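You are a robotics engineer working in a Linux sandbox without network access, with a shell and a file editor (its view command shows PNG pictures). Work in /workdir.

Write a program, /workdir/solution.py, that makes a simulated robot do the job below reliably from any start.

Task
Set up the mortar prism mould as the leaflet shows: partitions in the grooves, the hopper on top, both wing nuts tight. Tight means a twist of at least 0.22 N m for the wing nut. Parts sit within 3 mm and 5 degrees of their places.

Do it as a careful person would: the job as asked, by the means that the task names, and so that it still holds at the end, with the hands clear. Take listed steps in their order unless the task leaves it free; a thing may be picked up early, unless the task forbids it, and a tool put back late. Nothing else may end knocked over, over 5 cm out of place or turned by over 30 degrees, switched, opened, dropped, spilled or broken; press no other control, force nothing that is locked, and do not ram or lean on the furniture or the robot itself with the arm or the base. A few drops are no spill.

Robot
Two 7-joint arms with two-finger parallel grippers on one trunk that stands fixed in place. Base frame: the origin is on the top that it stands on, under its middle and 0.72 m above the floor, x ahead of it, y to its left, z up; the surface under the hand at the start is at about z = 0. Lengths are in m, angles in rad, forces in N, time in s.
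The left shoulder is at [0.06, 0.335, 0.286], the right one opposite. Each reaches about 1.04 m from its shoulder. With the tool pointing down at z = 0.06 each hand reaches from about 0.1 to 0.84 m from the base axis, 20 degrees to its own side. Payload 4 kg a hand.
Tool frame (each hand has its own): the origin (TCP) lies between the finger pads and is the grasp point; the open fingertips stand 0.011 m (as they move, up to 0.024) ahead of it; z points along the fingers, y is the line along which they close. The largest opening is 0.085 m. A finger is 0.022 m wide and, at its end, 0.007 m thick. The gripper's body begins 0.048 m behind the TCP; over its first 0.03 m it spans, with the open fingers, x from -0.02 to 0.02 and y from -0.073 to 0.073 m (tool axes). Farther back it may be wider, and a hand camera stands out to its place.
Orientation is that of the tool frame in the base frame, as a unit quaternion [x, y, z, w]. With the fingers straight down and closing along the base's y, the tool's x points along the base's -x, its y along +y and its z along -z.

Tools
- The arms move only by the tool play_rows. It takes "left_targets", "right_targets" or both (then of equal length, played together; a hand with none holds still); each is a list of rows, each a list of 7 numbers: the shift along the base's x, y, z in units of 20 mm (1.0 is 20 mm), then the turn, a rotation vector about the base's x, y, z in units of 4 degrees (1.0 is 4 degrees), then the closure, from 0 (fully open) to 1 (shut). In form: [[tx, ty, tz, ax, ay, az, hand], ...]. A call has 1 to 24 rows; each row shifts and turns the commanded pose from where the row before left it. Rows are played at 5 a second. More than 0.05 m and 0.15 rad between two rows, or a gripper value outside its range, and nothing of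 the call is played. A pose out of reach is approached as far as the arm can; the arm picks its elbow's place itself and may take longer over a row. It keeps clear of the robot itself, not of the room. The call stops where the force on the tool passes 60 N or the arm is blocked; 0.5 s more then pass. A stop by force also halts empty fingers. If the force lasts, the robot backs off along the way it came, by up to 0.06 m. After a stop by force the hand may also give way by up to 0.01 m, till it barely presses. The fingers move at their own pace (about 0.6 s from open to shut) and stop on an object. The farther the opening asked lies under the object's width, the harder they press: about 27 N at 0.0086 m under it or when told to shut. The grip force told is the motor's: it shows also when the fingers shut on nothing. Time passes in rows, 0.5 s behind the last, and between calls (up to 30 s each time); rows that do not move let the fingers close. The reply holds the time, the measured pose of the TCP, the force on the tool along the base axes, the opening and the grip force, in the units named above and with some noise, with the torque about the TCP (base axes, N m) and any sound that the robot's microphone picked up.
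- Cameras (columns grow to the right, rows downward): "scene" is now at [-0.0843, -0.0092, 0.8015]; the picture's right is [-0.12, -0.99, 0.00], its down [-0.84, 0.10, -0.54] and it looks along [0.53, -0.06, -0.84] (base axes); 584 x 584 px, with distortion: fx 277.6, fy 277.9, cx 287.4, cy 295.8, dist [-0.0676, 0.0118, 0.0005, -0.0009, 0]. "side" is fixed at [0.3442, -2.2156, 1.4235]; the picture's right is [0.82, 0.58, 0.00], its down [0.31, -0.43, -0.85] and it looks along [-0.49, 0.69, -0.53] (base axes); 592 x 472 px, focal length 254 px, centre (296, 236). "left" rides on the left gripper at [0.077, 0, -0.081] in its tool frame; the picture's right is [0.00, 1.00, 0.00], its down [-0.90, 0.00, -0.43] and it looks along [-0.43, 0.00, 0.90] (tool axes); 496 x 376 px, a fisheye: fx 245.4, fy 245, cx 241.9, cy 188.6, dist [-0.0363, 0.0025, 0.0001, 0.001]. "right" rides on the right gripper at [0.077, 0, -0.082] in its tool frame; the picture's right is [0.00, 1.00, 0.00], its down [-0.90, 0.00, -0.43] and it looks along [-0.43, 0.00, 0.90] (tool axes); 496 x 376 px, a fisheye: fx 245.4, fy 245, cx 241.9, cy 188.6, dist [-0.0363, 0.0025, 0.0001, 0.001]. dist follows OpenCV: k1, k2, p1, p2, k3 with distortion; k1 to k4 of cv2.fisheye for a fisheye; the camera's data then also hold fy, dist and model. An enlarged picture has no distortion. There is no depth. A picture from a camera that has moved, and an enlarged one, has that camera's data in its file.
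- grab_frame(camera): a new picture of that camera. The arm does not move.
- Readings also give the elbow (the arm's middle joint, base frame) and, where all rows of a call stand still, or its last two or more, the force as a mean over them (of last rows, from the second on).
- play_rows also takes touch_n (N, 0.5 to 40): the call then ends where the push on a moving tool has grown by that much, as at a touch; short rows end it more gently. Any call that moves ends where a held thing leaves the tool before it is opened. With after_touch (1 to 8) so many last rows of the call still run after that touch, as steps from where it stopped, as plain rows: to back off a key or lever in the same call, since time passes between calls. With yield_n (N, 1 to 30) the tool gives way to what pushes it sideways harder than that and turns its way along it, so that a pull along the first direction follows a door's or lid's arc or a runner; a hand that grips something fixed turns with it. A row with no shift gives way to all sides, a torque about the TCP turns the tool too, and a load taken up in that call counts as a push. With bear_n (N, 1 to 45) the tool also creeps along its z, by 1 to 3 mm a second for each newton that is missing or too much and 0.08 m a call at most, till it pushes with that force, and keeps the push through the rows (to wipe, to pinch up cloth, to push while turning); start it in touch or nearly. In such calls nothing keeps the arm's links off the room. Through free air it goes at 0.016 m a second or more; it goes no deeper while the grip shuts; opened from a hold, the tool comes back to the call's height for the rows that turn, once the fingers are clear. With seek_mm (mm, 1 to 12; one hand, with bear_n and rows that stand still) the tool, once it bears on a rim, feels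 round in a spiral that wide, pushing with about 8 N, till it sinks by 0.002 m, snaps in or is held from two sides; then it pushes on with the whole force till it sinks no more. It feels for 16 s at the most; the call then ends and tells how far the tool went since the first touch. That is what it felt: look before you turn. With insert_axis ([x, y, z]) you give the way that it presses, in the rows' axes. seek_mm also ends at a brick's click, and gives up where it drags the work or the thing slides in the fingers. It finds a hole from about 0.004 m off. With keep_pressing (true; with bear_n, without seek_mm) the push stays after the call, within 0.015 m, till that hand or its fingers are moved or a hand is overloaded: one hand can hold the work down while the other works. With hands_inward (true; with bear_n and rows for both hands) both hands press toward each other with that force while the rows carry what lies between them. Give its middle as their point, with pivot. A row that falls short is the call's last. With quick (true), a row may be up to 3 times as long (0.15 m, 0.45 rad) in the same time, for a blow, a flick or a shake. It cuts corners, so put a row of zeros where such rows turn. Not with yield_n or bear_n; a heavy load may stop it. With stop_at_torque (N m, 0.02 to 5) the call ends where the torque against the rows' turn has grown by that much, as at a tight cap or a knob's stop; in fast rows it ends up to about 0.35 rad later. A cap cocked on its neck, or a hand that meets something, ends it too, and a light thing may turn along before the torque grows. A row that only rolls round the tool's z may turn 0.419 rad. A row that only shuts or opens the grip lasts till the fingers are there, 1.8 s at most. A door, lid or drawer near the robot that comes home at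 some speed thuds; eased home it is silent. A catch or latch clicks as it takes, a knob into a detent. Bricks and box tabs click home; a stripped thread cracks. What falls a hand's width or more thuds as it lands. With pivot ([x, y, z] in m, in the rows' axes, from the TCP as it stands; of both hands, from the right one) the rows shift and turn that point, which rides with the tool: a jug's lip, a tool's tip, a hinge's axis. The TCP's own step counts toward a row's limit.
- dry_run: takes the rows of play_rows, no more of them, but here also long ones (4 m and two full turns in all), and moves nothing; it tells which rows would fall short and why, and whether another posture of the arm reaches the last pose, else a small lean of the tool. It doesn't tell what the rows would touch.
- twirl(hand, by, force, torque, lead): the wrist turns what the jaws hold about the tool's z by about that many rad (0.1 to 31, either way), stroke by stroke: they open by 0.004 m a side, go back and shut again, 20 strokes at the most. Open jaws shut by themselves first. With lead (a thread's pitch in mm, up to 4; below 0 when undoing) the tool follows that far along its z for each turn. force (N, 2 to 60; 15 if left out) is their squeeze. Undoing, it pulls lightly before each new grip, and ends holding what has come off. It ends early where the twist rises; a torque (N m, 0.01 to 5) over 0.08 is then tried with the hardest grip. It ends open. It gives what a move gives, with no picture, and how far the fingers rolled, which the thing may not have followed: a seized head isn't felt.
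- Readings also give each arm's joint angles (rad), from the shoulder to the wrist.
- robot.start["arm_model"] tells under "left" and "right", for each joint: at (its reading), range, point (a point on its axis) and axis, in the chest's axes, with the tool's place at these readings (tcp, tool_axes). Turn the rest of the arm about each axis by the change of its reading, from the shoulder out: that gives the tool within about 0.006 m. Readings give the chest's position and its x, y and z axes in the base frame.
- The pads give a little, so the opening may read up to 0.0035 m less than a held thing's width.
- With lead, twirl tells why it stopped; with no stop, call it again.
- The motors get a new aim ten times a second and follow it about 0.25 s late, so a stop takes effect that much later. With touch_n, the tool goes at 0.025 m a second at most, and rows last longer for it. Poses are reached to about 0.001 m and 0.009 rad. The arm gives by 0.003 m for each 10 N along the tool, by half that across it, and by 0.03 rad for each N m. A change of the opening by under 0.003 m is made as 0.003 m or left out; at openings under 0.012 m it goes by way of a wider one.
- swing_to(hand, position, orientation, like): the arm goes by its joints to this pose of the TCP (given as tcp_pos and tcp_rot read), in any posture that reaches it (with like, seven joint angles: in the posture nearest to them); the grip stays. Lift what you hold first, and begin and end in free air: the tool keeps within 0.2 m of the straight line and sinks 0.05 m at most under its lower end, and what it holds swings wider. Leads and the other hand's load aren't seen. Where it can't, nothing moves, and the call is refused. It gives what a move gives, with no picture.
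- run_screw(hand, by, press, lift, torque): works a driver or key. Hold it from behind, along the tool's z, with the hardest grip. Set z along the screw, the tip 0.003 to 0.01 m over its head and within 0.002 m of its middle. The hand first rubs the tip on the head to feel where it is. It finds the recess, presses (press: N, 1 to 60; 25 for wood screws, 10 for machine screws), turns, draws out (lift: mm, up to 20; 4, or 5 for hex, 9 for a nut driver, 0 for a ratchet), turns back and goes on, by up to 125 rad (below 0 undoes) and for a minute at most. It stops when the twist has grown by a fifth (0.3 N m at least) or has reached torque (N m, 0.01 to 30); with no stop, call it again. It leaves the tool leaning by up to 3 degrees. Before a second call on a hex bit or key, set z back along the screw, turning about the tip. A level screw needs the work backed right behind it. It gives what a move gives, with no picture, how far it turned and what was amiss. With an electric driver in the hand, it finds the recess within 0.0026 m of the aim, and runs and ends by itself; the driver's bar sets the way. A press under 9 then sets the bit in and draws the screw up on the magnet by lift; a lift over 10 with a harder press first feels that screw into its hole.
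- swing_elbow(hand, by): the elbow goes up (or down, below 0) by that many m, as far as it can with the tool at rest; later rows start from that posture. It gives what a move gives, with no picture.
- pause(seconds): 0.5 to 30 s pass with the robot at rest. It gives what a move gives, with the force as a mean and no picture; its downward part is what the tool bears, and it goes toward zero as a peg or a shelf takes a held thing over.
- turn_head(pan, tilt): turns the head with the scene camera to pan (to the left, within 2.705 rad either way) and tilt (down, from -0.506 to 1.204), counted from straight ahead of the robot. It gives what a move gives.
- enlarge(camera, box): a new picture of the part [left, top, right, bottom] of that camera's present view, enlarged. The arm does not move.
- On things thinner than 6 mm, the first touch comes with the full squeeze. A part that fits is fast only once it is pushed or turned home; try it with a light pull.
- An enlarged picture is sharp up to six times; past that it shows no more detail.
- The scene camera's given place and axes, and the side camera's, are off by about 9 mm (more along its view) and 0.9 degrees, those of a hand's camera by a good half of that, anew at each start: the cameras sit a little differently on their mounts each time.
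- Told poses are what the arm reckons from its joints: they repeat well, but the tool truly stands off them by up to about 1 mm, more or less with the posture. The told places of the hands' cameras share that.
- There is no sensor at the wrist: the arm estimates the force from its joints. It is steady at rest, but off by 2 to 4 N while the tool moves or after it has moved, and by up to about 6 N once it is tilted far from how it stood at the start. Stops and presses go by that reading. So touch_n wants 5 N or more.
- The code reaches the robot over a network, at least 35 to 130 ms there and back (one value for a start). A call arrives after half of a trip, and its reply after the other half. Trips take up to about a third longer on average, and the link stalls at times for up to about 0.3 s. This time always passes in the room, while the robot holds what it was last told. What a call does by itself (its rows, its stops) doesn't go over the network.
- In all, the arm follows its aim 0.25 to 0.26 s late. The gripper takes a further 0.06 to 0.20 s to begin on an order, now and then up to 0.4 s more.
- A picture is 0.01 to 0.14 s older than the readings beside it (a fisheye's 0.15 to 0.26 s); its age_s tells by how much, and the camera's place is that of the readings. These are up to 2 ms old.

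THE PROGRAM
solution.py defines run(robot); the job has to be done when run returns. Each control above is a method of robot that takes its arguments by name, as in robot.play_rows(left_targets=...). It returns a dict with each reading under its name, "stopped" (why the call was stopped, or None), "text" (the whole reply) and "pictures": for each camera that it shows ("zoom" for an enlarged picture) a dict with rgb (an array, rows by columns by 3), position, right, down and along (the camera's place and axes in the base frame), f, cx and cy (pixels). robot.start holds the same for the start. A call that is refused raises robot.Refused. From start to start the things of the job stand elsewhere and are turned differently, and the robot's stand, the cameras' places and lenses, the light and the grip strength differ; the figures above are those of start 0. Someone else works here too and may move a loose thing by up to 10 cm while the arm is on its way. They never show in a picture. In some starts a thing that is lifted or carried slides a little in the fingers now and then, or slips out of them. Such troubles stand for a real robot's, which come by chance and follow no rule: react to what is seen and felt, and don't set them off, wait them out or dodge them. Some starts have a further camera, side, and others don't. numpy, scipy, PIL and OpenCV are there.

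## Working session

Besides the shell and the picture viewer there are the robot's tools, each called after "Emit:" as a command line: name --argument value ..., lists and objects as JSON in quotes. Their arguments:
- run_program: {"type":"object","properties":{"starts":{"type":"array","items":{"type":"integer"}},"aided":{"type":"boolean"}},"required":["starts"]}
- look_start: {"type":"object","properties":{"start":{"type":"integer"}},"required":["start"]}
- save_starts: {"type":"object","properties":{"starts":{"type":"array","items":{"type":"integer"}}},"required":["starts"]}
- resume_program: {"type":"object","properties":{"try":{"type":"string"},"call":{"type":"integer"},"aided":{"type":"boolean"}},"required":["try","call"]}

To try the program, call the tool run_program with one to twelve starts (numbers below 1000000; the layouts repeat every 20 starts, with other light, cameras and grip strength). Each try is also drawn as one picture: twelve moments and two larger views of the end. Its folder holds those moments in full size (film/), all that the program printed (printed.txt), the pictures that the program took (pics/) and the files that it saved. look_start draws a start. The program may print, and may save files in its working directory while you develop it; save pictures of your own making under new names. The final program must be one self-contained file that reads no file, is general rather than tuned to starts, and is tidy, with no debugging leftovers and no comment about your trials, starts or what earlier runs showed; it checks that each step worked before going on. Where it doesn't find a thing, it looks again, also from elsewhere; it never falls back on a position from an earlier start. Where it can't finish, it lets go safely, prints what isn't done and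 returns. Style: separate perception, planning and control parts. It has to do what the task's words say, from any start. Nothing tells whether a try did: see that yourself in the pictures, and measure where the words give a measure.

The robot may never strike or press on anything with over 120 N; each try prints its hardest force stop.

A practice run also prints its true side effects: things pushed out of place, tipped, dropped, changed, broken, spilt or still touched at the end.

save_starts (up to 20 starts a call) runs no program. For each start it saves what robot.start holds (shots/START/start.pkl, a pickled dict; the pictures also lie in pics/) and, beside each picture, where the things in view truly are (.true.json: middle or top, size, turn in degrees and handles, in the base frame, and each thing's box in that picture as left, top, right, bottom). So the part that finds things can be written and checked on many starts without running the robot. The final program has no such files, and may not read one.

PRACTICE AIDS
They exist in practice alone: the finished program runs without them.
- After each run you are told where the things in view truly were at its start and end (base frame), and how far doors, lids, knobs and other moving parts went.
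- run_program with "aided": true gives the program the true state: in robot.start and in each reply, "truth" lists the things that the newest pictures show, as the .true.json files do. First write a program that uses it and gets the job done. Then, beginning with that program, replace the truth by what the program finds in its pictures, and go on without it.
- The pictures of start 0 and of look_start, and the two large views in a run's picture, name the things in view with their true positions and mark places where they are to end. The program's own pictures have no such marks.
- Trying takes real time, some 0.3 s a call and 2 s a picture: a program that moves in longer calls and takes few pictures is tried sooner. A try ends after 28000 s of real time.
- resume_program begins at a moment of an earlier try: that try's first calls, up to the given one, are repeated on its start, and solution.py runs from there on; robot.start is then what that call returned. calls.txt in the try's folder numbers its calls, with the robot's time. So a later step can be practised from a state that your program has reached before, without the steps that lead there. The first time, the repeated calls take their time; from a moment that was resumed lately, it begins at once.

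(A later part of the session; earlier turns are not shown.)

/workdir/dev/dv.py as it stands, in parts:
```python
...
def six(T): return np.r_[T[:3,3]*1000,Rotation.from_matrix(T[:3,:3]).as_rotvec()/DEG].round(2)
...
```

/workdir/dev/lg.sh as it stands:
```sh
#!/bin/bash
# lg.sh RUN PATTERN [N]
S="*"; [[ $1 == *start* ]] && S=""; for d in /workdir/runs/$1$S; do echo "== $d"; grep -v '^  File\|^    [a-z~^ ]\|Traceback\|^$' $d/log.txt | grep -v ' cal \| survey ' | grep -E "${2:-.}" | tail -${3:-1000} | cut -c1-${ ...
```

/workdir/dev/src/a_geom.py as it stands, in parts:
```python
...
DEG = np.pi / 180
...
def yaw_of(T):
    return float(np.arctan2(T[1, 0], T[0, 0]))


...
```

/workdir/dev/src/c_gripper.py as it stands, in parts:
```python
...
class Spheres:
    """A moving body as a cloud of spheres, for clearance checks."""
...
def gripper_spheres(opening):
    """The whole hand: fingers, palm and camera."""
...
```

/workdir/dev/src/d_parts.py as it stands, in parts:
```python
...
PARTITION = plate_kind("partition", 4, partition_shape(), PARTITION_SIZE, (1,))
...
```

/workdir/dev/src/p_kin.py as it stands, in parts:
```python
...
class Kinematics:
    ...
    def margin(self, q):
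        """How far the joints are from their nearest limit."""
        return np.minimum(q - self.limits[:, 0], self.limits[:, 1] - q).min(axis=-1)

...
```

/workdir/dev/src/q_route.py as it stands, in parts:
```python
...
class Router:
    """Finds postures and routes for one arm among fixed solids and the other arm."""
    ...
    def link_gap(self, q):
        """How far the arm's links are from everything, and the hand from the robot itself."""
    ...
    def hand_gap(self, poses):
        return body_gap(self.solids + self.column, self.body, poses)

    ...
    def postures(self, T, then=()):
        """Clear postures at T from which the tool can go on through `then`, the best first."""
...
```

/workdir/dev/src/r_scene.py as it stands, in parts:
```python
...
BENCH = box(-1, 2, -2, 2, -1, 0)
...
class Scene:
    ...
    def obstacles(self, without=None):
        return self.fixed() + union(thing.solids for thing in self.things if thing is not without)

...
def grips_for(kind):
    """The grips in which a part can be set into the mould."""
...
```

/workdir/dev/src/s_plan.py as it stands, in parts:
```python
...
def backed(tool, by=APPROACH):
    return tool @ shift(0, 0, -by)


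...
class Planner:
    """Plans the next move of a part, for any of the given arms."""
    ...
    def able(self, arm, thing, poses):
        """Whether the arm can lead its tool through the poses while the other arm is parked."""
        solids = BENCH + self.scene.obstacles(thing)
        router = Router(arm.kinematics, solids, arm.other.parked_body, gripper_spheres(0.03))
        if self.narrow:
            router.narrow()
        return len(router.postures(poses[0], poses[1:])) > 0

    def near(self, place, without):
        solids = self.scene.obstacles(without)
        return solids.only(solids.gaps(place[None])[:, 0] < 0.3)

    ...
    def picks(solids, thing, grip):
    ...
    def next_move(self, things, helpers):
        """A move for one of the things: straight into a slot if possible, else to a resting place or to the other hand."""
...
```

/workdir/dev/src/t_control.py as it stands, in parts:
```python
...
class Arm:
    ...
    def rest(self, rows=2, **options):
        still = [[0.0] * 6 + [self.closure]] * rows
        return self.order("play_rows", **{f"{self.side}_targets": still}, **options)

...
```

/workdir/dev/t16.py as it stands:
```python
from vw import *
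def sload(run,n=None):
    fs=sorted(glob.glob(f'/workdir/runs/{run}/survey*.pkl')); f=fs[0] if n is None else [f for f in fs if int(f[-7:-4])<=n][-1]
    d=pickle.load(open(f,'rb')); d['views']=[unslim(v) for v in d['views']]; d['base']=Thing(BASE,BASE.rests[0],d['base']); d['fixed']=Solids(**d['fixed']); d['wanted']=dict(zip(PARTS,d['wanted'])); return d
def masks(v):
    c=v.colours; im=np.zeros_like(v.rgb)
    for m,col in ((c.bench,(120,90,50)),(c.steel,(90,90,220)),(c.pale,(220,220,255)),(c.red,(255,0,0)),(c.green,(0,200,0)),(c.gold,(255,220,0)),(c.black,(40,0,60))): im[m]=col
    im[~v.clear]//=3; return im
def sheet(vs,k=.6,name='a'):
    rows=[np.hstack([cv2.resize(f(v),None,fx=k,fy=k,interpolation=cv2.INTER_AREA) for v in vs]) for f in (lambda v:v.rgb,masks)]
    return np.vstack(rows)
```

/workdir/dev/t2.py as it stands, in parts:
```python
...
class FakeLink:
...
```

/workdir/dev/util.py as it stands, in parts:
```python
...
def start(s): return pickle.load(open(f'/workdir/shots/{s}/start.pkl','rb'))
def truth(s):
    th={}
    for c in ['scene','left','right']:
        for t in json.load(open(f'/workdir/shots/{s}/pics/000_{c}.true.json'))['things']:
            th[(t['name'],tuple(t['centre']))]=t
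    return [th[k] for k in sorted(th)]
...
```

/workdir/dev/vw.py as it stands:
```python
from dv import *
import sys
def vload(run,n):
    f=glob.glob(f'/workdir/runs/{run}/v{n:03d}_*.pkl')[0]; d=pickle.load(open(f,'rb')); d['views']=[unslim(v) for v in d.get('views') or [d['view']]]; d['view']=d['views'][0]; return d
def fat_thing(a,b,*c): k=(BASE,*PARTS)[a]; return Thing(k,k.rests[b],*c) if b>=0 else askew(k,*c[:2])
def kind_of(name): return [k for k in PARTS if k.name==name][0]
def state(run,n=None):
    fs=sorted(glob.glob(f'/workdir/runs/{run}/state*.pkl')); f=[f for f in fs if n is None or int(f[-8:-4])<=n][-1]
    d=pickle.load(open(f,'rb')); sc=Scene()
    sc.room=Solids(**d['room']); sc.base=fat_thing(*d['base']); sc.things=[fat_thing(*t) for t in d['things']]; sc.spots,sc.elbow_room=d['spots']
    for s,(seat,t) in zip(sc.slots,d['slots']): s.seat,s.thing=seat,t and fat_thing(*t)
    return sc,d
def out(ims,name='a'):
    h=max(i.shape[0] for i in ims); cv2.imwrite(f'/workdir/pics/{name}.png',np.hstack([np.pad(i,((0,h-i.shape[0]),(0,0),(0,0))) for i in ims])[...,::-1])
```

View /workdir/pics/a.png

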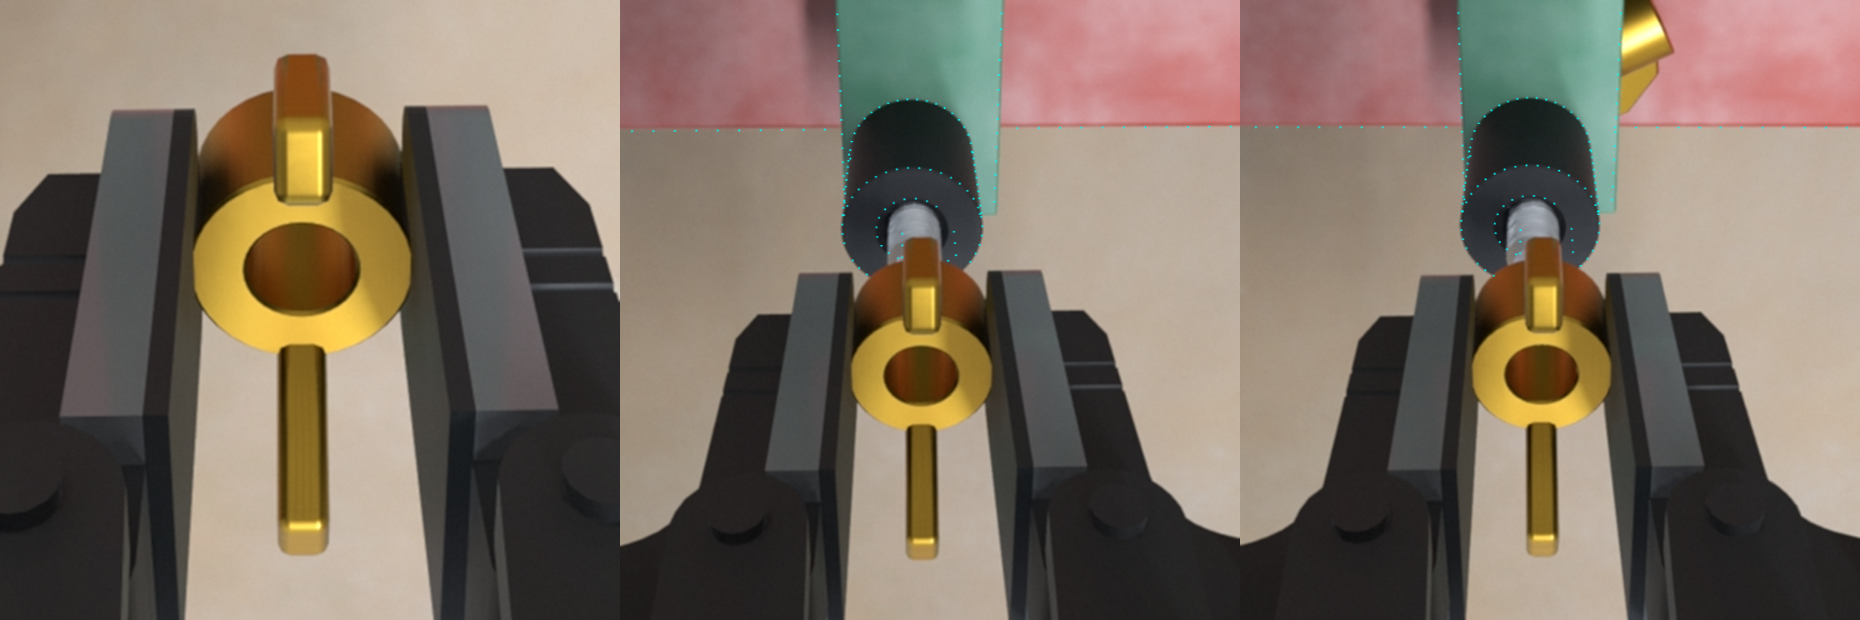

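```bash
cd /workdir/dev; P='PLAN|SETB|TRUE| see |grasp|!|INJECT|lowered|down|pull|slid|felt'; for s in 114 103; do ./lg.sh 055_start$s "$P" 1000 165 | grep -v 'no part for' | grep -B9 -A3 'SETB' | head -52; done
```

```text
 192 p43 324s  see partition askew (0.4401 0.5018 0.0215) -167 s0.95 was [-1.9 -4.8  1.5 -4.   0.2 -0.1]
 192 p43 324s PLAN left -> partition upright (0.5590 0.4440 0.0195) -167 s1.00 pitch0 roll-20 bite20 open26 c2.3
 197 p43 332s   grasp w=0.0099 36.8
 209 p45 359s   down [ 558.8  444.6   47.    20.1 -178.8    0.5] [ 0.3  1.  -4.3] 0.0099
 221 p47 385s  see partition upright (0.5593 0.4443 0.0201) -167 s0.89 was [-0.4 -0.2  0.6  0.3 -0.   0.2]
 221 p47 385s PLAN left slot pitch0 roll0 bite20 open26 c2.1
 226 p47 392s   grasp w=0.0099 36.6
 239 p51 413s    felt [-0.1  0.7 -8.   0.2  0.  -0.3] [-1.1 -3.2 -2.8] [-0.19, 0.06, 0.0]
 242 p52 416s   lowered [ 1.2  0.5 18.5  0.4 -0.4 -0.4] [-1.3 -4.7 -4.3]
 246 p54 418s SETBACK Setback('the partition does not go in')
 252 p56 427s   down [ 495.4 -226.3   46.6 -126.4  127.1   -1.8] [-0.1  1.4 -2.7] 0.0099
 261 p58 439s  see partition upright (0.4969 -0.2277 0.0208) -90 s0.99 was [-0.3  0.9  1.3  0.4 -0.  -0.1]
 261 p58 439s PLAN left slot pitch0 roll-0 bite20 open26 c2.2
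--
 280 p63 468s   lowered [-1.4 -0.9  0.3 -0.1  0.   0.2] [-3.7  0.7 -4.3]
 343 p81 594s  see partition askew (0.1709 0.3490 0.0201) -98 s0.97 was [-14.4 -15.  -12.3 -13.6  -1.7   0.2]
 343 p81 594s PLAN NONE
 412 p97 729s   TRUE partition plate [0.17, 0.35, 0.02] 81.0 0 ('askew', array([-4., -1., 12.]))
 518 p129 963s   TRUE partition plate [0.17, 0.35, 0.02] 81.0 0 ('upright', array([  89., -342.,   11.]))
 522 p130 997s  see partition askew (0.4247 -0.4536 0.0216) 3 s0.67 was [-3.1 11.3  6.  20.5  5.2 -0.2]
 526 p131 1005s  see partition askew (0.4767 -0.4556 0.0190) 3 s0.60 was [ 51.8  -3.5   3.4 -22.3  -9.3   2.2]
 530 p132 1011s  see partition askew (0.4193 -0.4479 0.0143) -1 s0.64 was [-57.   11.1  -0.  -12.7   5.   -3.4]
 530 p132 1011s PLAN right edges pitch0 roll-28 bite4 open56 c4.7
 538 p132 1025s SETBACK Lost('the jaws do not close on the partition as planned')
 604 p148 1140s   TRUE partition plate [0.17, 0.35, 0.02] 81.0 0 ('askew', array([-10.,   1.,  10.]))
 610 p149 1178s  see partition askew (0.1551 0.3529 0.0255) -103 s0.73 was [ -1.2  -5.6  -4.3 -15.    4.7  -4.8]
 610 p149 1178s PLAN left -> partition upright (0.1600 0.1080 0.0195) -103 s1.00 pitch-12 roll50 bite20 open26 c1.3
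 618 p149 1191s SETBACK Lost('the jaws do not close on the partition as planned')
 679 p165 1311s   TRUE partition plate [0.149, 0.354, 0.005] 81.0 90 ('flat', array([-1., -3.,  0.]))
== /workdir/runs/055_start103
  84 p21 181s  see wing nut lying (0.3970 -0.1771 0.0089) 79 s0.91 was [-1.4  1.1  0.1 -0.   2.1  0.6]
  84 p21 181s PLAN right -> wing nut upright (0.2230 -0.2910 0.0100) 169 s1.00 pitch10 roll16 bite4 open30 c4.6
  92 p21 196s SETBACK Lost('the jaws do not close on the wing nut as planned')
 149 p38 359s  see wing nut lying (0.3942 -0.1767 0.0088) 91 s0.91 was [-1.   1.1  0.1  0.   7.3  0.3]
 149 p38 359s PLAN right -> wing nut upright (0.2440 -0.3120 0.0100) -179 s1.00 pitch-10 roll16 bite4 open30 c4.8
 154 p38 370s   grasp w=0.0133 22.8
 163 p39 384s   down [ 246.5 -330.5   25.4 -122.1    8.5    5.4] [1.4 2.1 4. ] 0.0133
 172 p41 403s  see end plate upright (0.2878 0.0977 0.0244) 0 s0.96 was [ 0.4 -1.5  1.1 -1.9 -0.  -0. ]
 172 p41 403s PLAN right slot pitch-35 roll-0 bite14 open30 c4.2
 177 p41 411s   grasp w=0.0140 22.7
 188 p43 424s   lowered [-0.4  0.   0.5 -0.3  0.1 -0.2] [ 0.6 -0.3 -5.2]
 200 p45 445s  see end plate upright (0.2427 0.0658 0.0198) -3 s0.95 was [ 1.5  0.7  0.4 -0.3  0.   0. ]
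 200 p45 445s PLAN left slot pitch-25 roll34 bite20 open39 c6.9
 208 p45 457s   ! play_rows stopped in row 1 (left hand): the held thing left the tool; the commanded pose is now the measured one
 229 p45 492s SETBACK Lost('the jaws do not close on the end plate as planned')
 292 p61 641s   TRUE grooved end plate [0.243, 0.074, 0.016] -90.0 60 ('askew', array([-1., -0., -1.]))
 346 p77 802s   TRUE grooved end plate [0.243, 0.074, 0.016] -90.0 60 ('askew', array([-2.,  0., -1.]))
 390 p93 925s   TRUE grooved end plate [0.243, 0.074, 0.016] -90.0 60 ('askew', array([-1., -0.,  1.]))
```

```bash
cd /workdir/dev; export OMP_NUM_THREADS=1; ./lg.sh 055_start114 . 1000 200 | sed -n '1,200p' | grep -n 'INJECT\|survey\|SETB\|PLAN' | head -14 | cut -c1-150; grep ' survey ' ../runs/055_start114/log.txt | head -2 | cut -c1-600; python3 - <<'E'
from t16 import *
ims=[]
for run,ns in (('055_start114',(81,130,149)),('055_start103',(21,45,46))):
    ims.append(np.hstack([cv2.resize(vload(run,n)['view'].rgb,(460,460)) for n in ns]))
a=sload('055_start114')['views'][10].rgb; b=sload('055_start103',61)['views'][10].rgb
out([np.vstack(ims),np.vstack([cv2.resize(x,(606,460)) for x in (a,b)])])
E
```

```text
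18:  73 p21 144s PLAN left slot pitch-35 roll-0 bite20 open30 c2.8
32: 100 p25 180s PLAN left slot pitch-25 roll-0 bite20 open30 c5.1
46: 130 p29 227s PLAN left slot pitch0 roll0 bite20 open26 c1.3
62: 161 p36 275s PLAN left slot pitch0 roll0 bite20 open26 c1.4
78: 192 p43 324s PLAN left -> partition upright (0.5590 0.4440 0.0195) -167 s1.00 pitch0 roll-20 bite20 open26 c2.3
92: 221 p47 385s PLAN left slot pitch0 roll0 bite20 open26 c2.1
102: 246 p54 418s SETBACK Setback('the partition does not go in')
110: 261 p58 439s PLAN left slot pitch0 roll-0 bite20 open26 c2.2
123: 285 p64 472s SETBACK Lost('no part for this step can be found and taken')
136: 343 p81 594s PLAN NONE
138: 343 p81 594s SETBACK Lost('no part for this step can be found and taken')
151: 412 p97 729s SETBACK Lost('no part for this step can be found and taken')
164: 465 p113 858s SETBACK Lost('no part for this step can be found and taken')
176: 530 p132 1011s PLAN right edges pitch0 roll-28 bite4 open56 c4.7
  68 p20 118s survey end plate upright (0.3387 0.1983 0.0265) 0 s0.84; end plate upright (0.3392 0.2414 0.0255) 1 s0.80; partition upright (0.3372 0.2847 0.0251) 1 s0.82; partition upright (0.3383 0.3297 0.0235) 1 s0.82; partition upright (0.4393 0.4967 0.0198) -167 s0.77; partition upright (0.1699 0.3490 0.0193) -99 s0.68; hopper upright (0.3176 -0.3232 -0.0007) 170 s0.90; sleeve upright (0.5604 0.3810 0.0128) -0 s0.82; sleeve upright (0.4891 -0.0109 0.0130) -0 s0.78; wing nut lying (0.4671 0.0869 0.0089) -164 s0.84; wing nut lying (0.5037 0.2883 0.0088) 168 s0.78
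 337 p80 555s survey partition askew (0.1836 0.3325 0.0325) -99 s0.71; partition upright (0.1706 0.3510 0.0193) -99 s0.57; hopper upright (0.3176 -0.3238 -0.0013) 170 s0.81; sleeve upright (0.4878 -0.0132 0.0127) 0 s0.80; sleeve upright (0.5631 0.3819 0.0131) -0 s0.78; wing nut lying (0.4668 0.0864 0.0089) -163 s0.79; wing nut lying (0.5032 0.2879 0.0087) 168 s0.78Traceback (most recent call last):
  File "<stdin>", line 4, in <module>
  File "/workdir/dev/vw.py", line 4, in vload
    f=glob.glob(f'/workdir/runs/{run}/v{n:03d}_*.pkl')[0]; d=pickle.load(open(f,'rb')); d['views']=[unslim(v) for v in d.get('views') or [d['view']]]; d['view']=d['views'][0]; return d
      ~~~~~~~~~~~~~~~~~~~~~~~~~~~~~~~~~~~~~~~~~~~~~~~~^^^
IndexError: list index out of range
```

View /workdir/pics/a.png

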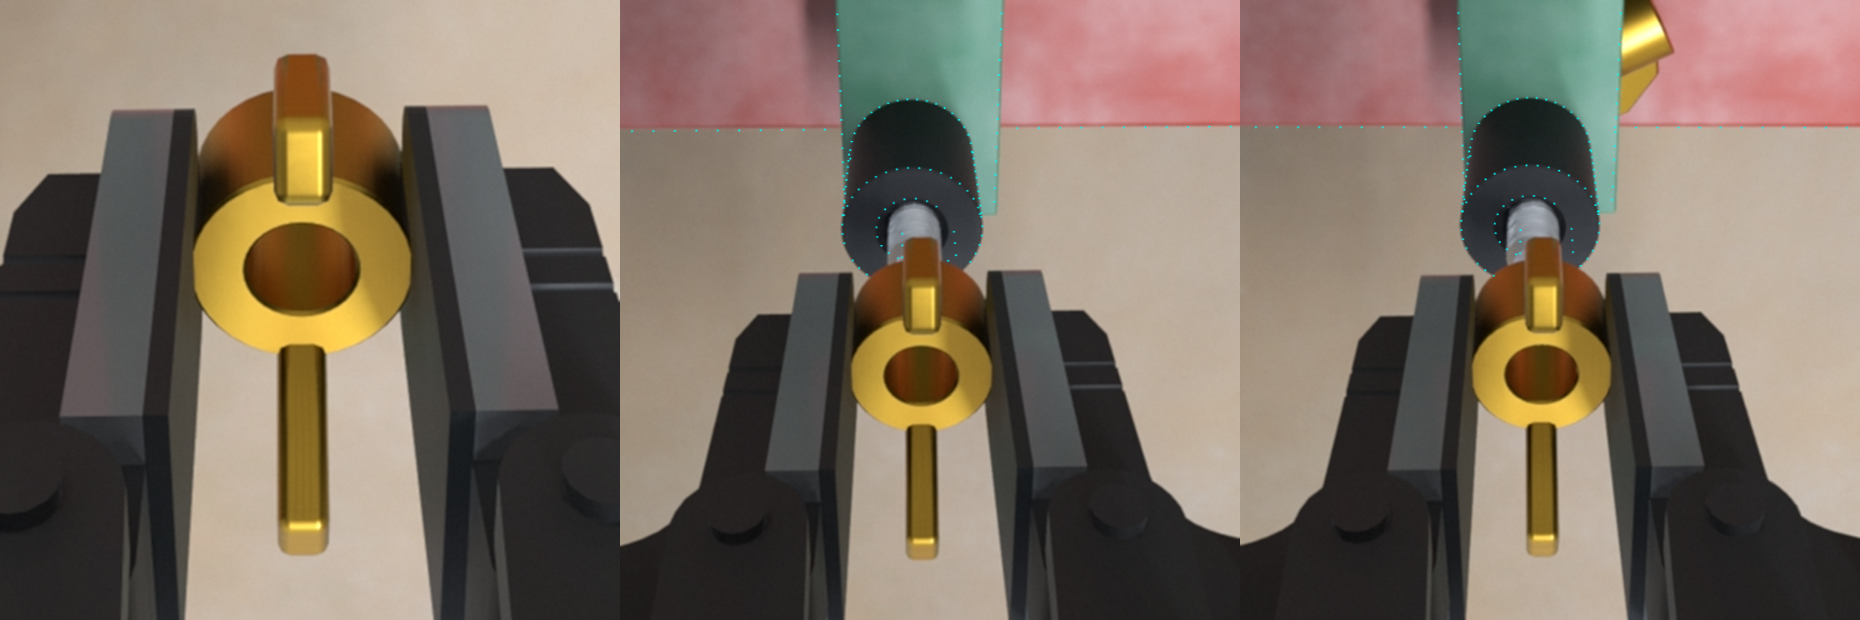

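```bash
cd /workdir/dev; cat src/p_kin.py src/q_route.py; cat t13.py | head -40
```

```text
# ======================================================================
# Planning: the arms' kinematics, clearances and routes
# ======================================================================


class Kinematics:
    """One 7-joint arm, from the robot's own account of its joints."""

    def __init__(self, model, chest):
        self.at = np.array(model["at"])
        self.limits = np.array(model["range"])
        self.points = apply(chest, model["point"])
        self.axes = unit(np.array(model["axis"]) @ chest[:3, :3].T)
        tool = Rotation.from_matrix(np.array(model["tool_axes"]).T).as_matrix()
        self.tool = chest @ pose(model["tcp"], tool)
        upright, points, axes = (a[0] for a in self.forward(np.zeros((1, 7))))
        self.signs = np.sign(axes[:, 1] + axes[:, 2])
        self.shoulder = np.array([points[0, 0], points[0, 1], points[1, 2]])
        self.upper = points[3, 2] - points[1, 2]
        self.fore = points[5, 2] - points[3, 2]
        self.hand = upright[2, 3] - points[5, 2]
        self.upright = upright[:3, :3]

    def forward(self, q):
        """Tool poses, joint points and joint axes for rows of joint angles."""
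        n = len(q)
        R, t = np.tile(np.eye(3), (n, 1, 1)), np.zeros((n, 3))
        points, axes = np.empty((n, 7, 3)), np.empty((n, 7, 3))
        for j in range(7):
            points[:, j] = R @ self.points[j] + t
            axes[:, j] = R @ self.axes[j]
            K = np.cross(np.eye(3), self.axes[j])
            angle = (q[:, j] - self.at[j])[:, None, None]
            R = R @ (np.eye(3) + np.sin(angle) * K + (1 - np.cos(angle)) * (K @ K))
            t = points[:, j] - R @ self.points[j]
        T = np.tile(np.eye(4), (n, 1, 1))
        T[:, :3, :3] = R @ self.tool[:3, :3]
        T[:, :3, 3] = R @ self.tool[:3, 3] + t
        return T, points, axes

    def settle(self, q, T, steps=4):
        """The least change of the joints q that brings the tool to T, and the error left."""
        q = np.array(q, float)
        for step in range(steps + 1):
            now, points, axes = self.forward(q)
            spin = Rotation.from_matrix(T[..., :3, :3] @ now[:, :3, :3].transpose(0, 2, 1))
            error = np.hstack([T[..., :3, 3] - now[:, :3, 3], spin.as_rotvec()])
            if step == steps:
                return q, np.linalg.norm(error, axis=1)
            J = np.concatenate([np.cross(axes, now[:, None, :3, 3] - points), axes], axis=2)
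            gram = J.transpose(0, 2, 1) @ J + 1e-4 * np.eye(6)
            q += (J @ np.linalg.solve(gram, error[..., None]))[..., 0]

    def margin(self, q):
        """How far the joints are from their nearest limit."""
        return np.minimum(q - self.limits[:, 0], self.limits[:, 1] - q).min(axis=-1)

    def postures(self, T, swivels):
        """Joint angles that reach T with the elbow swung that far from its highest place."""
        to_wrist = T[:3, 3] - self.hand * T[:3, 2] - self.shoulder
        reach = np.linalg.norm(to_wrist)
        bend = (reach ** 2 - self.upper ** 2 - self.fore ** 2) / (2 * self.upper * self.fore)
        if abs(bend) > 0.985:
            return np.empty((0, 7))
        way = to_wrist / reach
        up = unit(Z - way[2] * way)
        along = (reach ** 2 + self.upper ** 2 - self.fore ** 2) / (2 * reach)
        out = np.cos(swivels)[:, None] * up + np.sin(swivels)[:, None] * np.cross(way, up)
        elbow = along * way + np.sqrt(self.upper ** 2 - along ** 2) * out
        upper, fore = unit(elbow), unit(to_wrist - elbow)
        hinge = unit(np.cross(upper, fore))
        first = np.stack([np.cross(hinge, upper), hinge, upper], axis=2)
        second = np.stack([np.cross(hinge, fore), hinge, fore], axis=2)
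        last = second.transpose(0, 2, 1) @ T[:3, :3] @ self.upright.T

        def angles(R, side):
            return np.stack([np.arctan2(side * R[:, 1, 2], side * R[:, 0, 2]),
                             side * np.arccos(np.clip(R[:, 2, 2], -1, 1)),
                             np.arctan2(side * R[:, 2, 1], -side * R[:, 2, 0])], axis=1)

        elbows = np.full((len(swivels), 1), np.arccos(bend))
        q = np.vstack([np.hstack([angles(first, side), elbows, angles(last, 1)]) for side in (1, -1)]) * self.signs
        q = q[self.margin(q) > 0]
        if not len(q):
            return q
        q, error = self.settle(q, T, 3)
        return q[(error < 0.001) & (self.margin(q) > 0)]


JOINT_MARGIN = 0.12
LINK_CLEARANCE, TRAVEL_CLEARANCE, NARROW = 0.015, 0.012, 0.4
TRUNK = box(-0.16, 0.05, -0.05, 0.05, 0, 0.9)


def least_gap(solids, centres, radii):
    """For each row of sphere centres, the least distance of its spheres to the solids."""
    middle = (centres.min(axis=1) + centres.max(axis=1)) / 2
    extent = (np.linalg.norm(centres - middle[:, None], axis=2) + radii).max(axis=1)
    near = solids.gaps(middle) < extent + 0.05
    least = np.full(len(centres), 0.05)
    for i in np.flatnonzero(near.any(axis=1)):
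        rows = near[i]
        gaps = solids.only([i]).gaps(centres[rows].reshape(-1, 3)).reshape(rows.sum(), -1) - radii
        least[rows] = np.minimum(least[rows], gaps.min(axis=1))
    return least


def carried(body, poses):
    """The body's sphere centres at each of the poses."""
    poses = np.asarray(poses)
    return body.centres @ poses[:, :3, :3].transpose(0, 2, 1) + poses[:, None, :3, 3]


def body_gap(solids, body, poses):
    return least_gap(solids, carried(body, poses), body.radii)


def sphere_gap(centres, radii, others, other_radii):
    between = np.linalg.norm(centres[:, :, None] - others[..., None, :, :], axis=3)
    return (between - radii[:, None] - other_radii).min(axis=(1, 2))


def link_spheres(kinematics, q):
    """Sphere centres along upper arm, forearm and wrist for rows of joint angles, and their radii."""
    tools, points, _ = kinematics.forward(q)
    shoulder, elbow, wrist, flange = points[:, 1], points[:, 3], points[:, 5], points[:, 6]
    chain = [shoulder + s * (elbow - shoulder) for s in np.linspace(0.3, 1, 7)]
    chain += [elbow + s * (wrist - elbow) for s in np.linspace(0.2, 1, 7)]
    chain += [wrist + s * (flange - wrist) for s in np.linspace(0.3, 0.95, 4)]
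    radii = [0.052] * 5 + [0.06, 0.072, 0.058] + [0.05] * 5 + [0.058] + [0.048] * 4
    return np.stack(chain, axis=1), np.array(radii), tools


def straight(A, B, extra_turn=0.0, step=0.04, turn_step=0.13):
    """Tool poses from A to B; the roll about the tool's z is changed by extra_turn."""
    axis = np.cross(A[:3, 2], B[:3, 2])
    lean = unit(axis) * np.arctan2(np.linalg.norm(axis), A[:3, 2] @ B[:3, 2])
    rest = (Rotation.from_rotvec(lean).as_matrix() @ A[:3, :3]).T @ B[:3, :3]
    roll = np.arctan2(rest[1, 0], rest[0, 0]) + extra_turn
    if distance(A, B) < 1e-4 and np.linalg.norm(lean) < 1e-3:
        turn_step *= 2.5
    n = int(np.ceil(max(distance(A, B) / step, np.hypot(roll, np.linalg.norm(lean)) / turn_step, 1e-3)))
    shares = np.arange(1, n + 1)[:, None] / n
    poses = np.tile(np.eye(4), (n, 1, 1))
    poses[:, :3, 3] = A[:3, 3] + shares * (B[:3, 3] - A[:3, 3])
    poses[:, :3, :3] = (Rotation.from_rotvec(shares * lean).as_matrix() @ A[:3, :3]
                        @ Rotation.from_rotvec(shares * roll * Z).as_matrix())
    return list(poses)


def through(poses, step=0.04):
    return [T for A, B in zip(poses, poses[1:]) for T in straight(A, B, step=step)]


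class Route:
    """Tool poses to follow, with swings by the joints (each to a pose and a posture) between two stretches."""

    def __init__(self, before, swings=(), after=()):
        self.before, self.swings, self.after = list(before), list(swings), list(after)

    def __len__(self):
        return len(self.before) + len(self.after) + 20 * len(self.swings)


def raised(T, height, x=None, y=None):
    return pose([T[0, 3] if x is None else x, T[1, 3] if y is None else y, max(T[2, 3], height)], T[:3, :3])


class Router:
    """Finds postures and routes for one arm among fixed solids and the other arm."""

    def __init__(self, kinematics, solids, other_arm, body):
        self.kinematics, self.other_arm, self.body = kinematics, other_arm, body
        self.link_room, self.hand_room = LINK_CLEARANCE, TRAVEL_CLEARANCE
        self.refused = []
        x, y, z = kinematics.shoulder
        self.inward = -np.sign(y)
        self.column = cylinder(x, y, 0.05, 0, z + 0.06)
        self.solids = solids + TRUNK + cylinder(x, -y, 0.052, 0, z + 0.06)

    def narrow(self):
        """Make do with less clearance from now on. Returns whether that is a change."""
        ample = self.link_room == LINK_CLEARANCE
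        self.link_room, self.hand_room = NARROW * LINK_CLEARANCE, NARROW * TRAVEL_CLEARANCE
        return ample

    def link_gap(self, q):
        """How far the arm's links are from everything, and the hand from the robot itself."""
        centres, radii, tools = link_spheres(self.kinematics, q)
        hand = carried(Spheres(self.body.centres[::4], self.body.radii[::4]), tools), self.body.radii[::4]
        other = self.other_arm.centres, self.other_arm.radii
        return np.min([least_gap(self.solids, centres, radii),
                       least_gap(self.column, centres[:, 10:], radii[10:]) + 0.01,
                       sphere_gap(centres, radii, *other), sphere_gap(*hand, *other) + 0.008,
                       sphere_gap(*hand, centres[:, :7], radii[:7])], axis=0)

    def hand_gap(self, poses):
        return body_gap(self.solids + self.column, self.body, poses)

    def trace(self, q, poses):
        """The joint angles along tool poses, for each row of q, and whether the arm can follow."""
        trail, able = [], np.ones(len(q), bool)
        floor = np.minimum(JOINT_MARGIN, self.kinematics.margin(q) - 0.01)
        for T in poses:
            before = q
            q, error = self.kinematics.settle(q, T, 2)
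            able &= (error < 0.002) & (self.kinematics.margin(q) > floor) & (np.abs(q - before).max(axis=1) < 0.45)
            trail.append(q)
            if not able.any():
                break
        return np.stack(trail, axis=1), able

    def awkwardness(self, q):
        """Least for an elbow that is high and inward, with shoulder and wrist bent the usual way."""
        elbow = self.kinematics.forward(q)[1][:, 3]
        return -3 * elbow[:, 2] - self.inward * elbow[:, 1] + 0.8 * (q[:, 1] < 0) + 0.8 * (q[:, 5] < 0)

    def postures(self, T, then=()):
        """Clear postures at T from which the tool can go on through `then`, the best first."""
        q = self.kinematics.postures(T, np.linspace(-1.5, 1.5, 21))
        q = q[self.kinematics.margin(q) > JOINT_MARGIN + 0.04]
        if not len(q):
            return q
        trail, able = self.trace(q, [T] + through([T, *then]))
        q, trail = q[able], trail[able]
        if not len(q):
            return q
        ends = trail[:, [0, trail.shape[1] // 2, -1]]
        gap = self.link_gap(ends.reshape(-1, 7)).reshape(len(q), -1).min(axis=1)
        order = np.argsort(self.awkwardness(q) - 20 * gap - 2 * np.minimum(self.kinematics.margin(trail).min(axis=1), 0.6))
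        return q[order[gap[order] > self.link_room + 0.003]]

    def follows(self, q, poses, then=()):
        """The joint angles at the last pose, if the links stay clear all the way and through `then`."""
        trail, able = self.trace(q[None], poses + through([poses[-1], *then]))
        if not able[0]:
            return None
        gaps = self.link_gap(np.vstack([q, trail[0]]))
        return trail[0, len(poses) - 1] if gaps.min() > min(self.link_room, gaps[0] - MM) else None

    def can_swing(self, first, last, clear):
        """Whether a swing between two postures keeps near the straight line, level and clear."""
        if any(np.abs([first, last] - ends)[:, :4].max() < 0.7 for ends in self.refused):
            return False
        swing = np.linspace(first, last, 30)
        tools = self.kinematics.forward(swing)[0]
        stray = tools[:, :3, 3] - np.linspace(tools[0, :3, 3], tools[-1, :3, 3], 30)
        if (np.linalg.norm(stray, axis=1).max() > (0.1 if self.refused else 0.17)
                or tools[:, 2, 3].min() < tools[[0, -1], 2, 3].min() - 0.04
                or tools[:, 2, 2].max() > tools[[0, -1], 2, 2].max() + 0.3):
            return False
        gaps = self.link_gap(swing)
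        return gaps.min() > min(self.link_room, gaps[0] - MM) and clear(tools)

    def easier_posture(self, q, T):
        """A much less awkward posture for the same tool pose, to which the arm can swing; or None."""
        limit = self.awkwardness(q[None])[0] - 0.35
        return next((other for other in self.postures(T)[:8] if self.awkwardness(other[None])[0] < limit
                     and self.can_swing(q, other, lambda tools: self.hand_gap(tools).min() > 2 * TRAVEL_CLEARANCE)), None)

    def swing_chain(self, first, lasts, hubs, clear):
        """A short chain of swings from `first` to one of `lasts`, by way of the hubs; None if none is found."""
        nodes = np.vstack([first, lasts, *hubs])
        apart = np.linalg.norm((nodes[:, None] - nodes) * (1, 1, 1, 1, 0.7, 0.7, 0.3), axis=2)
        left = apart[:, 1:len(lasts) + 1].min(axis=1)
        queue, done = [(0.0, 0.0, [0])], set()
        for _ in range(1500):
            while queue and queue[0][2][-1] in done:
                heapq.heappop(queue)
            if not queue:
                break
            _, cost, chain = heapq.heappop(queue)
            if len(chain) > 1 and not self.can_swing(*nodes[chain[-2:]], clear):
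                continue
            if 0 < chain[-1] <= len(lasts):
                return nodes[chain[1:]]
            done.add(chain[-1])
            for node, step in enumerate(0.5 + apart[chain[-1]] ** 2):
                heapq.heappush(queue, (cost + step + 2 * left[node], cost + step, chain + [node]))
        return None

    def route(self, q, start, goal, then=(), swings=0):
        """A clear route from the present pose to the goal, with no swing, one or several; or None."""
        ends = self.hand_gap([start, goal])
        if ends[1] < 0:
            return None
        limits = np.minimum(ends - MM, self.hand_room)

        def clear(poses):
            away = np.linalg.norm(np.array(poses)[:, None, :3, 3] - [start[:3, 3], goal[:3, 3]], axis=2)
            return (self.hand_gap(poses) > np.minimum((limits + 0.05 * away).min(axis=1), self.hand_room)).all()

        def distinct(poses):
            return poses[:1] + [B for A, B in zip(poses, poses[1:]) if distance(A, B) > MM]

        def legs(A, B):
            lift, drop = raised(start, A[2, 3]), raised(goal, B[2, 3])
            return through(distinct([start, lift, A]), 0.03), through(distinct([B, drop, goal]), 0.03)

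        mid_y = self.kinematics.shoulder[1] + 0.2 * self.inward
        stations = [(start, goal)] + [(raised(start, h), raised(goal, h)) for h in (0.15, 0.2, 0.3)]
        stations += [(raised(start, h, x, y), raised(goal, h, x, y))
                     for h in (0.2, 0.3) for x, y in ((0.36, None), (0.38, mid_y), (0.45, mid_y))]
        for A, B in stations if not swings else ():
            out, back = legs(A, B)
            roll = rotation_between(A, B) @ A[:3, 2]
            for extra in (0.0, -2 * np.pi * np.sign(roll)):
                poses = out + straight(A, B, extra) + back
                if clear(poses) and self.follows(q, poses, then) is not None:
                    return Route(poses)

        arrivals = self.postures(goal, then) if swings else ()
        for A, B in (stations[2:] if swings == 1 else stations[:4]) if len(arrivals) else ():
            out, back = legs(A, B)
            first = self.follows(q, out) if out else q
            if first is None or not clear(out + [B] + back):
                continue
            trail, able = self.trace(arrivals[:12], [goal] + back[::-1] + [B])
            lasts = [last for last in trail[able, -1] if self.follows(last, [B] + back, then) is not None]
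            if not lasts or min(A[2, 3], B[2, 3]) < 0.12:
                continue
            turned = [turn(Z, yaw) @ A for yaw in np.arange(6) * np.pi / 3]
            hubs = [A, B] + [raised(T, 0.28, 0.42, y) for T in turned for y in (mid_y, mid_y + 0.2 * self.inward)]
            chain = self.swing_chain(first, lasts, [self.postures(T)[::3] for T in hubs if swings > 1], clear)
            if chain is not None:
                return Route(out, zip([*self.kinematics.forward(chain)[0][:-1], B], chain), back)
        return None

    def way_out(self, q, start):
        """A short move that takes the hand clear of what it stands close to, or the joints off their limits; or None."""
        def freedom(poses, joints):
            return np.minimum(self.hand_gap(poses) / self.hand_room, 1.5).mean() + min(4 * self.kinematics.margin(joints[None])[0], 2.5)

        best, least = (freedom([start], q) + 0.15, None), min(self.hand_gap([start])[0], self.hand_room)
        for bearing, (out, up) in itertools.product(np.arange(12) * np.pi / 6, ((0.04, 0.02), (0.07, 0.04), (0.05, 0))):
            poses = straight(start, moved(start, turn(Z, bearing)[:3, :3] @ (out, 0, up)), step=0.01)
            joints = self.follows(q, poses) if self.hand_gap(poses).min() > least - 0.2 * MM else None
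            if joints is not None and freedom(poses, joints) > best[0]:
                best = freedom(poses, joints), poses
        return best[1]

    def best_route(self, q, start, goals, then):
        """A route to one of the goals: an early one, by a short way, if possible without a swing."""
        for swings in (0, 1, 2):
            best = None
            for rank, goal in enumerate(goals):
                if best and best[0] < 2 * rank + len(straight(start, goal)):
                    continue
                route = self.route(q, start, goal, then, swings)
                if route and (not best or 2 * rank + len(route) < best[0]):
                    best = 2 * rank + len(route), route
            if best:
                return best[1]
        return None
from t7 import *
for s in map(int,sys.argv[1:]):
    sc,arms=cell(s); rng=np.random.default_rng(s)
    for kind in (SLEEVE,NUT):
        sc=sc.when_due(kind); sc.things=[t for t in sc.things if t.kind is not kind]; res=[]
        while len(res)<14:
            p=apply(sc.base.frame,(rng.uniform(-.17,.24),rng.uniform(-.27,.27),0)); g=ground_at(sc.base,p)
            rest=kind.rests[rng.choice([0,1,1,1] if kind is SLEEVE else [0,1,2,4])]
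            t=Thing(kind,rest,flat_pose(*p[:2],g+rest.height,rng.uniform(-3.14,3.14)),1,g)
            if sc.obstacles().gaps(t.points+(0,0,.001)).min()<.0003: continue
            q=apply(inverse(sc.base.frame),p)
            t0=time.time(); pl=Planner(sc.supposing(None,t),arms).next_move([t],arms)
            res.append('(%d,%d %s %s %.0fs)'%(q[0]*1e3,q[1]*1e3,rest.name[:2],'NONE' if not pl else 'st' if pl.result else 'ok',time.time()-t0))
        print(s,kind.name,' '.join(res),flush=True)
```

```bash
cd /workdir/dev; export OMP_NUM_THREADS=1; cat >> t16.py <<'E'
from t2 import FakeLink
from t7 import desc
def cell_at(run,n=None):
    sc,d=state(run,n); s=int(run.split('start')[1]); import os
    st=start(s if os.path.exists(f'/workdir/shots/{s}') else s%20); L=FakeLink(st); arms=[Arm(L,h) for h in('left','right')]; arms[0].other,arms[1].other=arms[1],arms[0]
    for a,(e,b,pb) in zip(arms,d['arms']): a.mount.error,a.base_frame,a.parked_body=e,b,Spheres(**pb)
    return sc,arms
def th(t): return t and '%s %s (%.3f %.3f %.3f) %.0f'%(t.kind.name,t.rest.name,*t.place,yaw_of(t.frame)/DEG)
E
python3 - <<'E'
from t16 import *
from util import truth
for s in (14,214,234,254,274): print(s,[(t['name'][:9],t['centre'][:2]) for t in truth(s) if 'partition' in t['name'] or 'end' in t['name']])
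sc,arms=cell_at('055_start114',285); t=[t for t in sc.things if t.kind is PARTITION][0]; print(th(t))
P=Planner(sc,arms); sol=P.near(t.place,t)
for narrow in (0,1):
  P.narrow=narrow
  for g in grips_for(PARTITION)[:14]:
    for pick in P.picks(sol,t,g):
        r=[P.able(a,t,[backed(pick.tool),pick.tool]) for a in arms]
        if any(r): print(narrow,round(g.cost,1),round(pick.cost,1),six(pick.tool),r)
print(P.next_move([t],arms))
E
ls ../runs | grep 'start14$'
```

```text
14 [('grooved e', [0.338, 0.198]), ('grooved e', [0.338, 0.242]), ('partition', [0.17, 0.35]), ('partition', [0.337, 0.285]), ('partition', [0.338, 0.33]), ('partition', [0.441, 0.496])]
214 [('grooved e', [0.338, 0.198]), ('grooved e', [0.338, 0.242]), ('partition', [0.17, 0.35]), ('partition', [0.337, 0.285]), ('partition', [0.338, 0.33]), ('partition', [0.441, 0.496])]
234 [('grooved e', [0.338, 0.198]), ('grooved e', [0.338, 0.242]), ('partition', [0.17, 0.35]), ('partition', [0.337, 0.285]), ('partition', [0.338, 0.33]), ('partition', [0.441, 0.496])]
254 [('grooved e', [0.338, 0.198]), ('grooved e', [0.338, 0.242]), ('partition', [0.17, 0.35]), ('partition', [0.336, 0.286]), ('partition', [0.338, 0.33]), ('partition', [0.441, 0.497])]
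274 [('grooved e', [0.338, 0.198]), ('grooved e', [0.338, 0.242]), ('partition', [0.17, 0.35]), ('partition', [0.337, 0.285]), ('partition', [0.338, 0.33]), ('partition', [0.441, 0.496])]
partition upright (0.170 0.349 0.019) -99
None
027_start14
028_start14
040_start14
050_start14
```

```bash
cd /workdir/dev; export OMP_NUM_THREADS=1; ./lg.sh 050_start14 'PLAN|SETB| see ' 30 130 | head -20; python3 - <<'E'
from t16 import *
sc,arms=cell_at('055_start114',285); t=[t for t in sc.things if t.kind is PARTITION][0]; print(th(t))
P=Planner(sc,arms); sol=P.near(t.place,t); a=arms[0]
R=Router(a.kinematics,BENCH+sc.obstacles(t),a.other.parked_body,gripper_spheres(.03))
for g in grips_for(PARTITION)[:7]:
    for pick in P.picks(sol,t,g):
        T=backed(pick.tool); q=a.kinematics.postures(T,np.linspace(-1.5,1.5,21)); m=a.kinematics.margin(q) if len(q) else np.array([-1])
        gap=R.link_gap(q) if len(q) else np.array([-1])
        print(round(g.cost,1),six(pick.tool).round(),len(q),m.max().round(2),gap.max().round(3),R.hand_gap([T,pick.tool]).round(3), q[m.argmax()].round(2) if len(q) else '')
print(a.kinematics.limits.T)
E
```

```text
== /workdir/runs/050_start14
  77 p21 140s  see end plate upright (0.3379 0.2431 0.0245) 1 s0.97 was [-1.4  0.9 -0.5  0.8 -0.  -0.2]
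  77 p21 140s PLAN left slot pitch-35 roll-1 bite20 open30 c2.5
 110 p25 190s  see end plate upright (0.3380 0.1969 0.0252) -0 s0.97 was [-0.6 -1.5 -0.  -1.5  0.  -0.4]
 110 p25 190s PLAN right slot pitch-25 roll-0 bite20 open30 c5.9
 141 p29 246s  see partition upright (0.3381 0.3314 0.0241) 1 s0.89 was [ 0.1  1.2  0.9 -0.   0.  -0.2]
 141 p29 246s PLAN left slot pitch0 roll-1 bite20 open26 c0.9
 152 p29 259s SETBACK Lost('the partition slipped out of the jaws')
partition upright (0.170 0.349 0.019) -99
0.0 [ 169.  349.   44. -116.  136.   -2.] 0 -1 -1 [-0.007 -0.005] 
0.0 [169. 349.  44. 136. 116.   2.] 0 -1 -1 [-0.007 -0.005] 
0.4 [ 169.  346.   44. -110.  129.   10.] 0 -1 -1 [-0.016 -0.013] 
0.4 [170. 352.  44. 130. 111. -12.] 0 -1 -1 [0.016 0.007] 
0.4 [ 170.  352.   44.  111. -131.   14.] 0 -1 -1 [ 0.001 -0.001] 
0.4 [ 169.  346.   44. -131. -113.  -16.] 0 -1 -1 [-0.016 -0.013] 
0.8 [ 168.  343.   43. -103.  120.   21.] 0 -1 -1 [-0.011 -0.014] 
0.8 [170. 355.  43. 122. 104. -25.] 0 -1 -1 [0.013 0.017] 
0.8 [ 170.  355.   43.  104. -122.   25.] 0 -1 -1 [0.022 0.015] 
0.8 [ 168.  343.   43. -123. -106.  -29.] 0 -1 -1 [-0.011 -0.014] 
1.2 [168. 341.  43. -98. 113.  29.] 0 -1 -1 [ 0.003 -0.013] 
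1.2 [ 170.  357.   43.   98. -115.   33.] 40 0.15 -0.087 [0.028 0.017] [-1.91  1.28 -1.55  2.38  0.76  1.2   1.48]
1.2 [ 168.  341.   43. -117. -101.  -38.] 0 -1 -1 [ 0.003 -0.013] 
[[-3.0543 -2.1991 -3.0543  0.0349 -3.0543 -2.042  -3.0543]
 [ 3.0543  2.1991  3.0543  2.5307  3.0543  2.042   3.0543]]
```

```bash
cd /workdir/dev; export OMP_NUM_THREADS=1; ./lg.sh 055_start103 . 1000 200 | sed -n '/ 172 p41/,/ 292 p61/p' | cut -c1-170 | head -24;  ./lg.sh 054_start3 'PLAN|SETB| see |grasp' 1000 130 | head -14; python3 - <<'E'
from t16 import *
ims=[cv2.resize(vload('055_start103',n)['view'].rgb,(470,470)) for n in (41,45)]
d=sload('055_start103',61)
ims+=[cv2.resize(d['views'][i].rgb,(620,470)) for i in (10,)]
d=sload('055_start103')
print(d['base'].place)
out([np.vstack([np.hstack(ims),np.hstack([cv2.resize(d['views'][i].rgb,(780,590)) for i in (7,10)])])])
E
```

```text
 172 p41 403s  see end plate upright (0.2878 0.0977 0.0244) 0 s0.96 was [ 0.4 -1.5  1.1 -1.9 -0.  -0. ]
 172 p41 403s PLAN right slot pitch-35 roll-0 bite14 open30 c4.2
 177 p41 411s   grasp w=0.0140 22.7
 183 p42 419s   held [ 0.1 -0.4  0.6 -0.1  0.1  0.2] 0.94 238
 186 p43 421s   held [-0.1 -0.  -0.1 -0.   0.   0. ] 0.86 237
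 186 p43 421s   mould [ 0.2  0.1 -0.5  0.  -0.  -0. ] 
 188 p43 424s   lowered [-0.4  0.   0.5 -0.3  0.1 -0.2] [ 0.6 -0.3 -5.2]
 193 p44 428s   mould [ 0.3 -0.1 -0.1  0.  -0.  -0. ] 
 193 p44 428s   misfit end plate [-0.427   0.1727 -0.3801] 0.4
 193 p44 428s   seated? end plate 1.0 273
 193 p44 428s ----
 195 p44 434s   ease [ 0.2 -0.1  0.8  2.   0.1  1.2  0.6]
 196 p44 441s   swing right [ 0.2832 -0.4908  0.28  ] [-0.2 -0.   0.4  2.   0.   1.2  0.6]
 200 p45 445s  see end plate upright (0.2427 0.0658 0.0198) -3 s0.95 was [ 1.5  0.7  0.4 -0.3  0.   0. ]
 200 p45 445s PLAN left slot pitch-25 roll34 bite20 open39 c6.9
 208 p45 457s   ! play_rows stopped in row 1 (left hand): the held thing left the tool; the commanded pose is now the measured one
 213 p45 462s   ease [-0.2 -0.   0.4  2.   0.   1.2  0.6]
 214 p45 469s   swing right [ 0.2835 -0.4905  0.28  ] [-0.4 -0.   0.2  2.   0.   1.2  0.6]
 217 p45 474s    replan [ 1.765  0.361  0.763  2.335 -0.457  0.588 -0.595]
 219 p45 478s   swing left [0.1706 0.0703 0.1995] [ 1.6  0.1  0.5  2.2 -0.1  0.9 -1. ]
 229 p45 492s SETBACK Lost('the jaws do not close on the end plate as planned')
 233 p45 511s   ease [ 0.7 -0.1  0.6  2.   0.   1.2  0.4]
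 234 p45 515s   swing left [0.3342 0.3095 0.2798] [ 1.7  0.3  2.   2.  -0.3  1.3  0.9]
 264 p53 555s   ease [-0.3 -0.   0.3  2.   0.   1.2  0.6]
== /workdir/runs/054_start3
  83 p21 154s  see wing nut lying (0.3969 -0.1776 0.0089) 80 s0.87 was [-1.5  1.   0.2 -0.   5.6 -2. ]
  83 p21 154s PLAN right -> wing nut upright (0.2230 -0.3330 0.0100) 170 s1.00 pitch0 roll16 bite4 open30 c2.3
  88 p21 163s   grasp w=0.0132 37.8
 107 p24 196s  see end plate upright (0.2877 0.0977 0.0249) 0 s0.94 was [-0.4 -1.2 -2.1  0.2  0.  -0.1]
 107 p24 196s PLAN right slot pitch-35 roll-0 bite20 open24 c3.7
 112 p24 206s   grasp w=0.0140 38.1
 115 p24 210s SETBACK Lost('the end plate slipped out of the jaws')
 163 p41 369s  see end plate askew (0.2830 0.0722 0.0235) 0 s0.90 was [ 0.9  7.2  2.6 17.5  0.  -0.6]
 167 p42 374s  see end plate askew (0.2831 0.0723 0.0237) 0 s0.94 was [  0.1   0.2   0.1 -16.4  -0.3   0.2]
 167 p42 374s PLAN left -> end plate upright (0.2827 -0.0909 0.0320) 0 s1.00 pitch-25 roll9 bite14 open24 c7.2
 173 p42 385s SETBACK Lost('the jaws did not close on the end plate as planned')
 234 p58 568s SETBACK Lost('no part for this step can be found and taken')
 287 p75 737s  see end plate askew (0.2833 0.0719 0.0242) 0 s0.94 was [ 0.8  6.9  4.1 22.6  0.3  0.3]
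[ 0.2836 -0.0908  0.    ]
```

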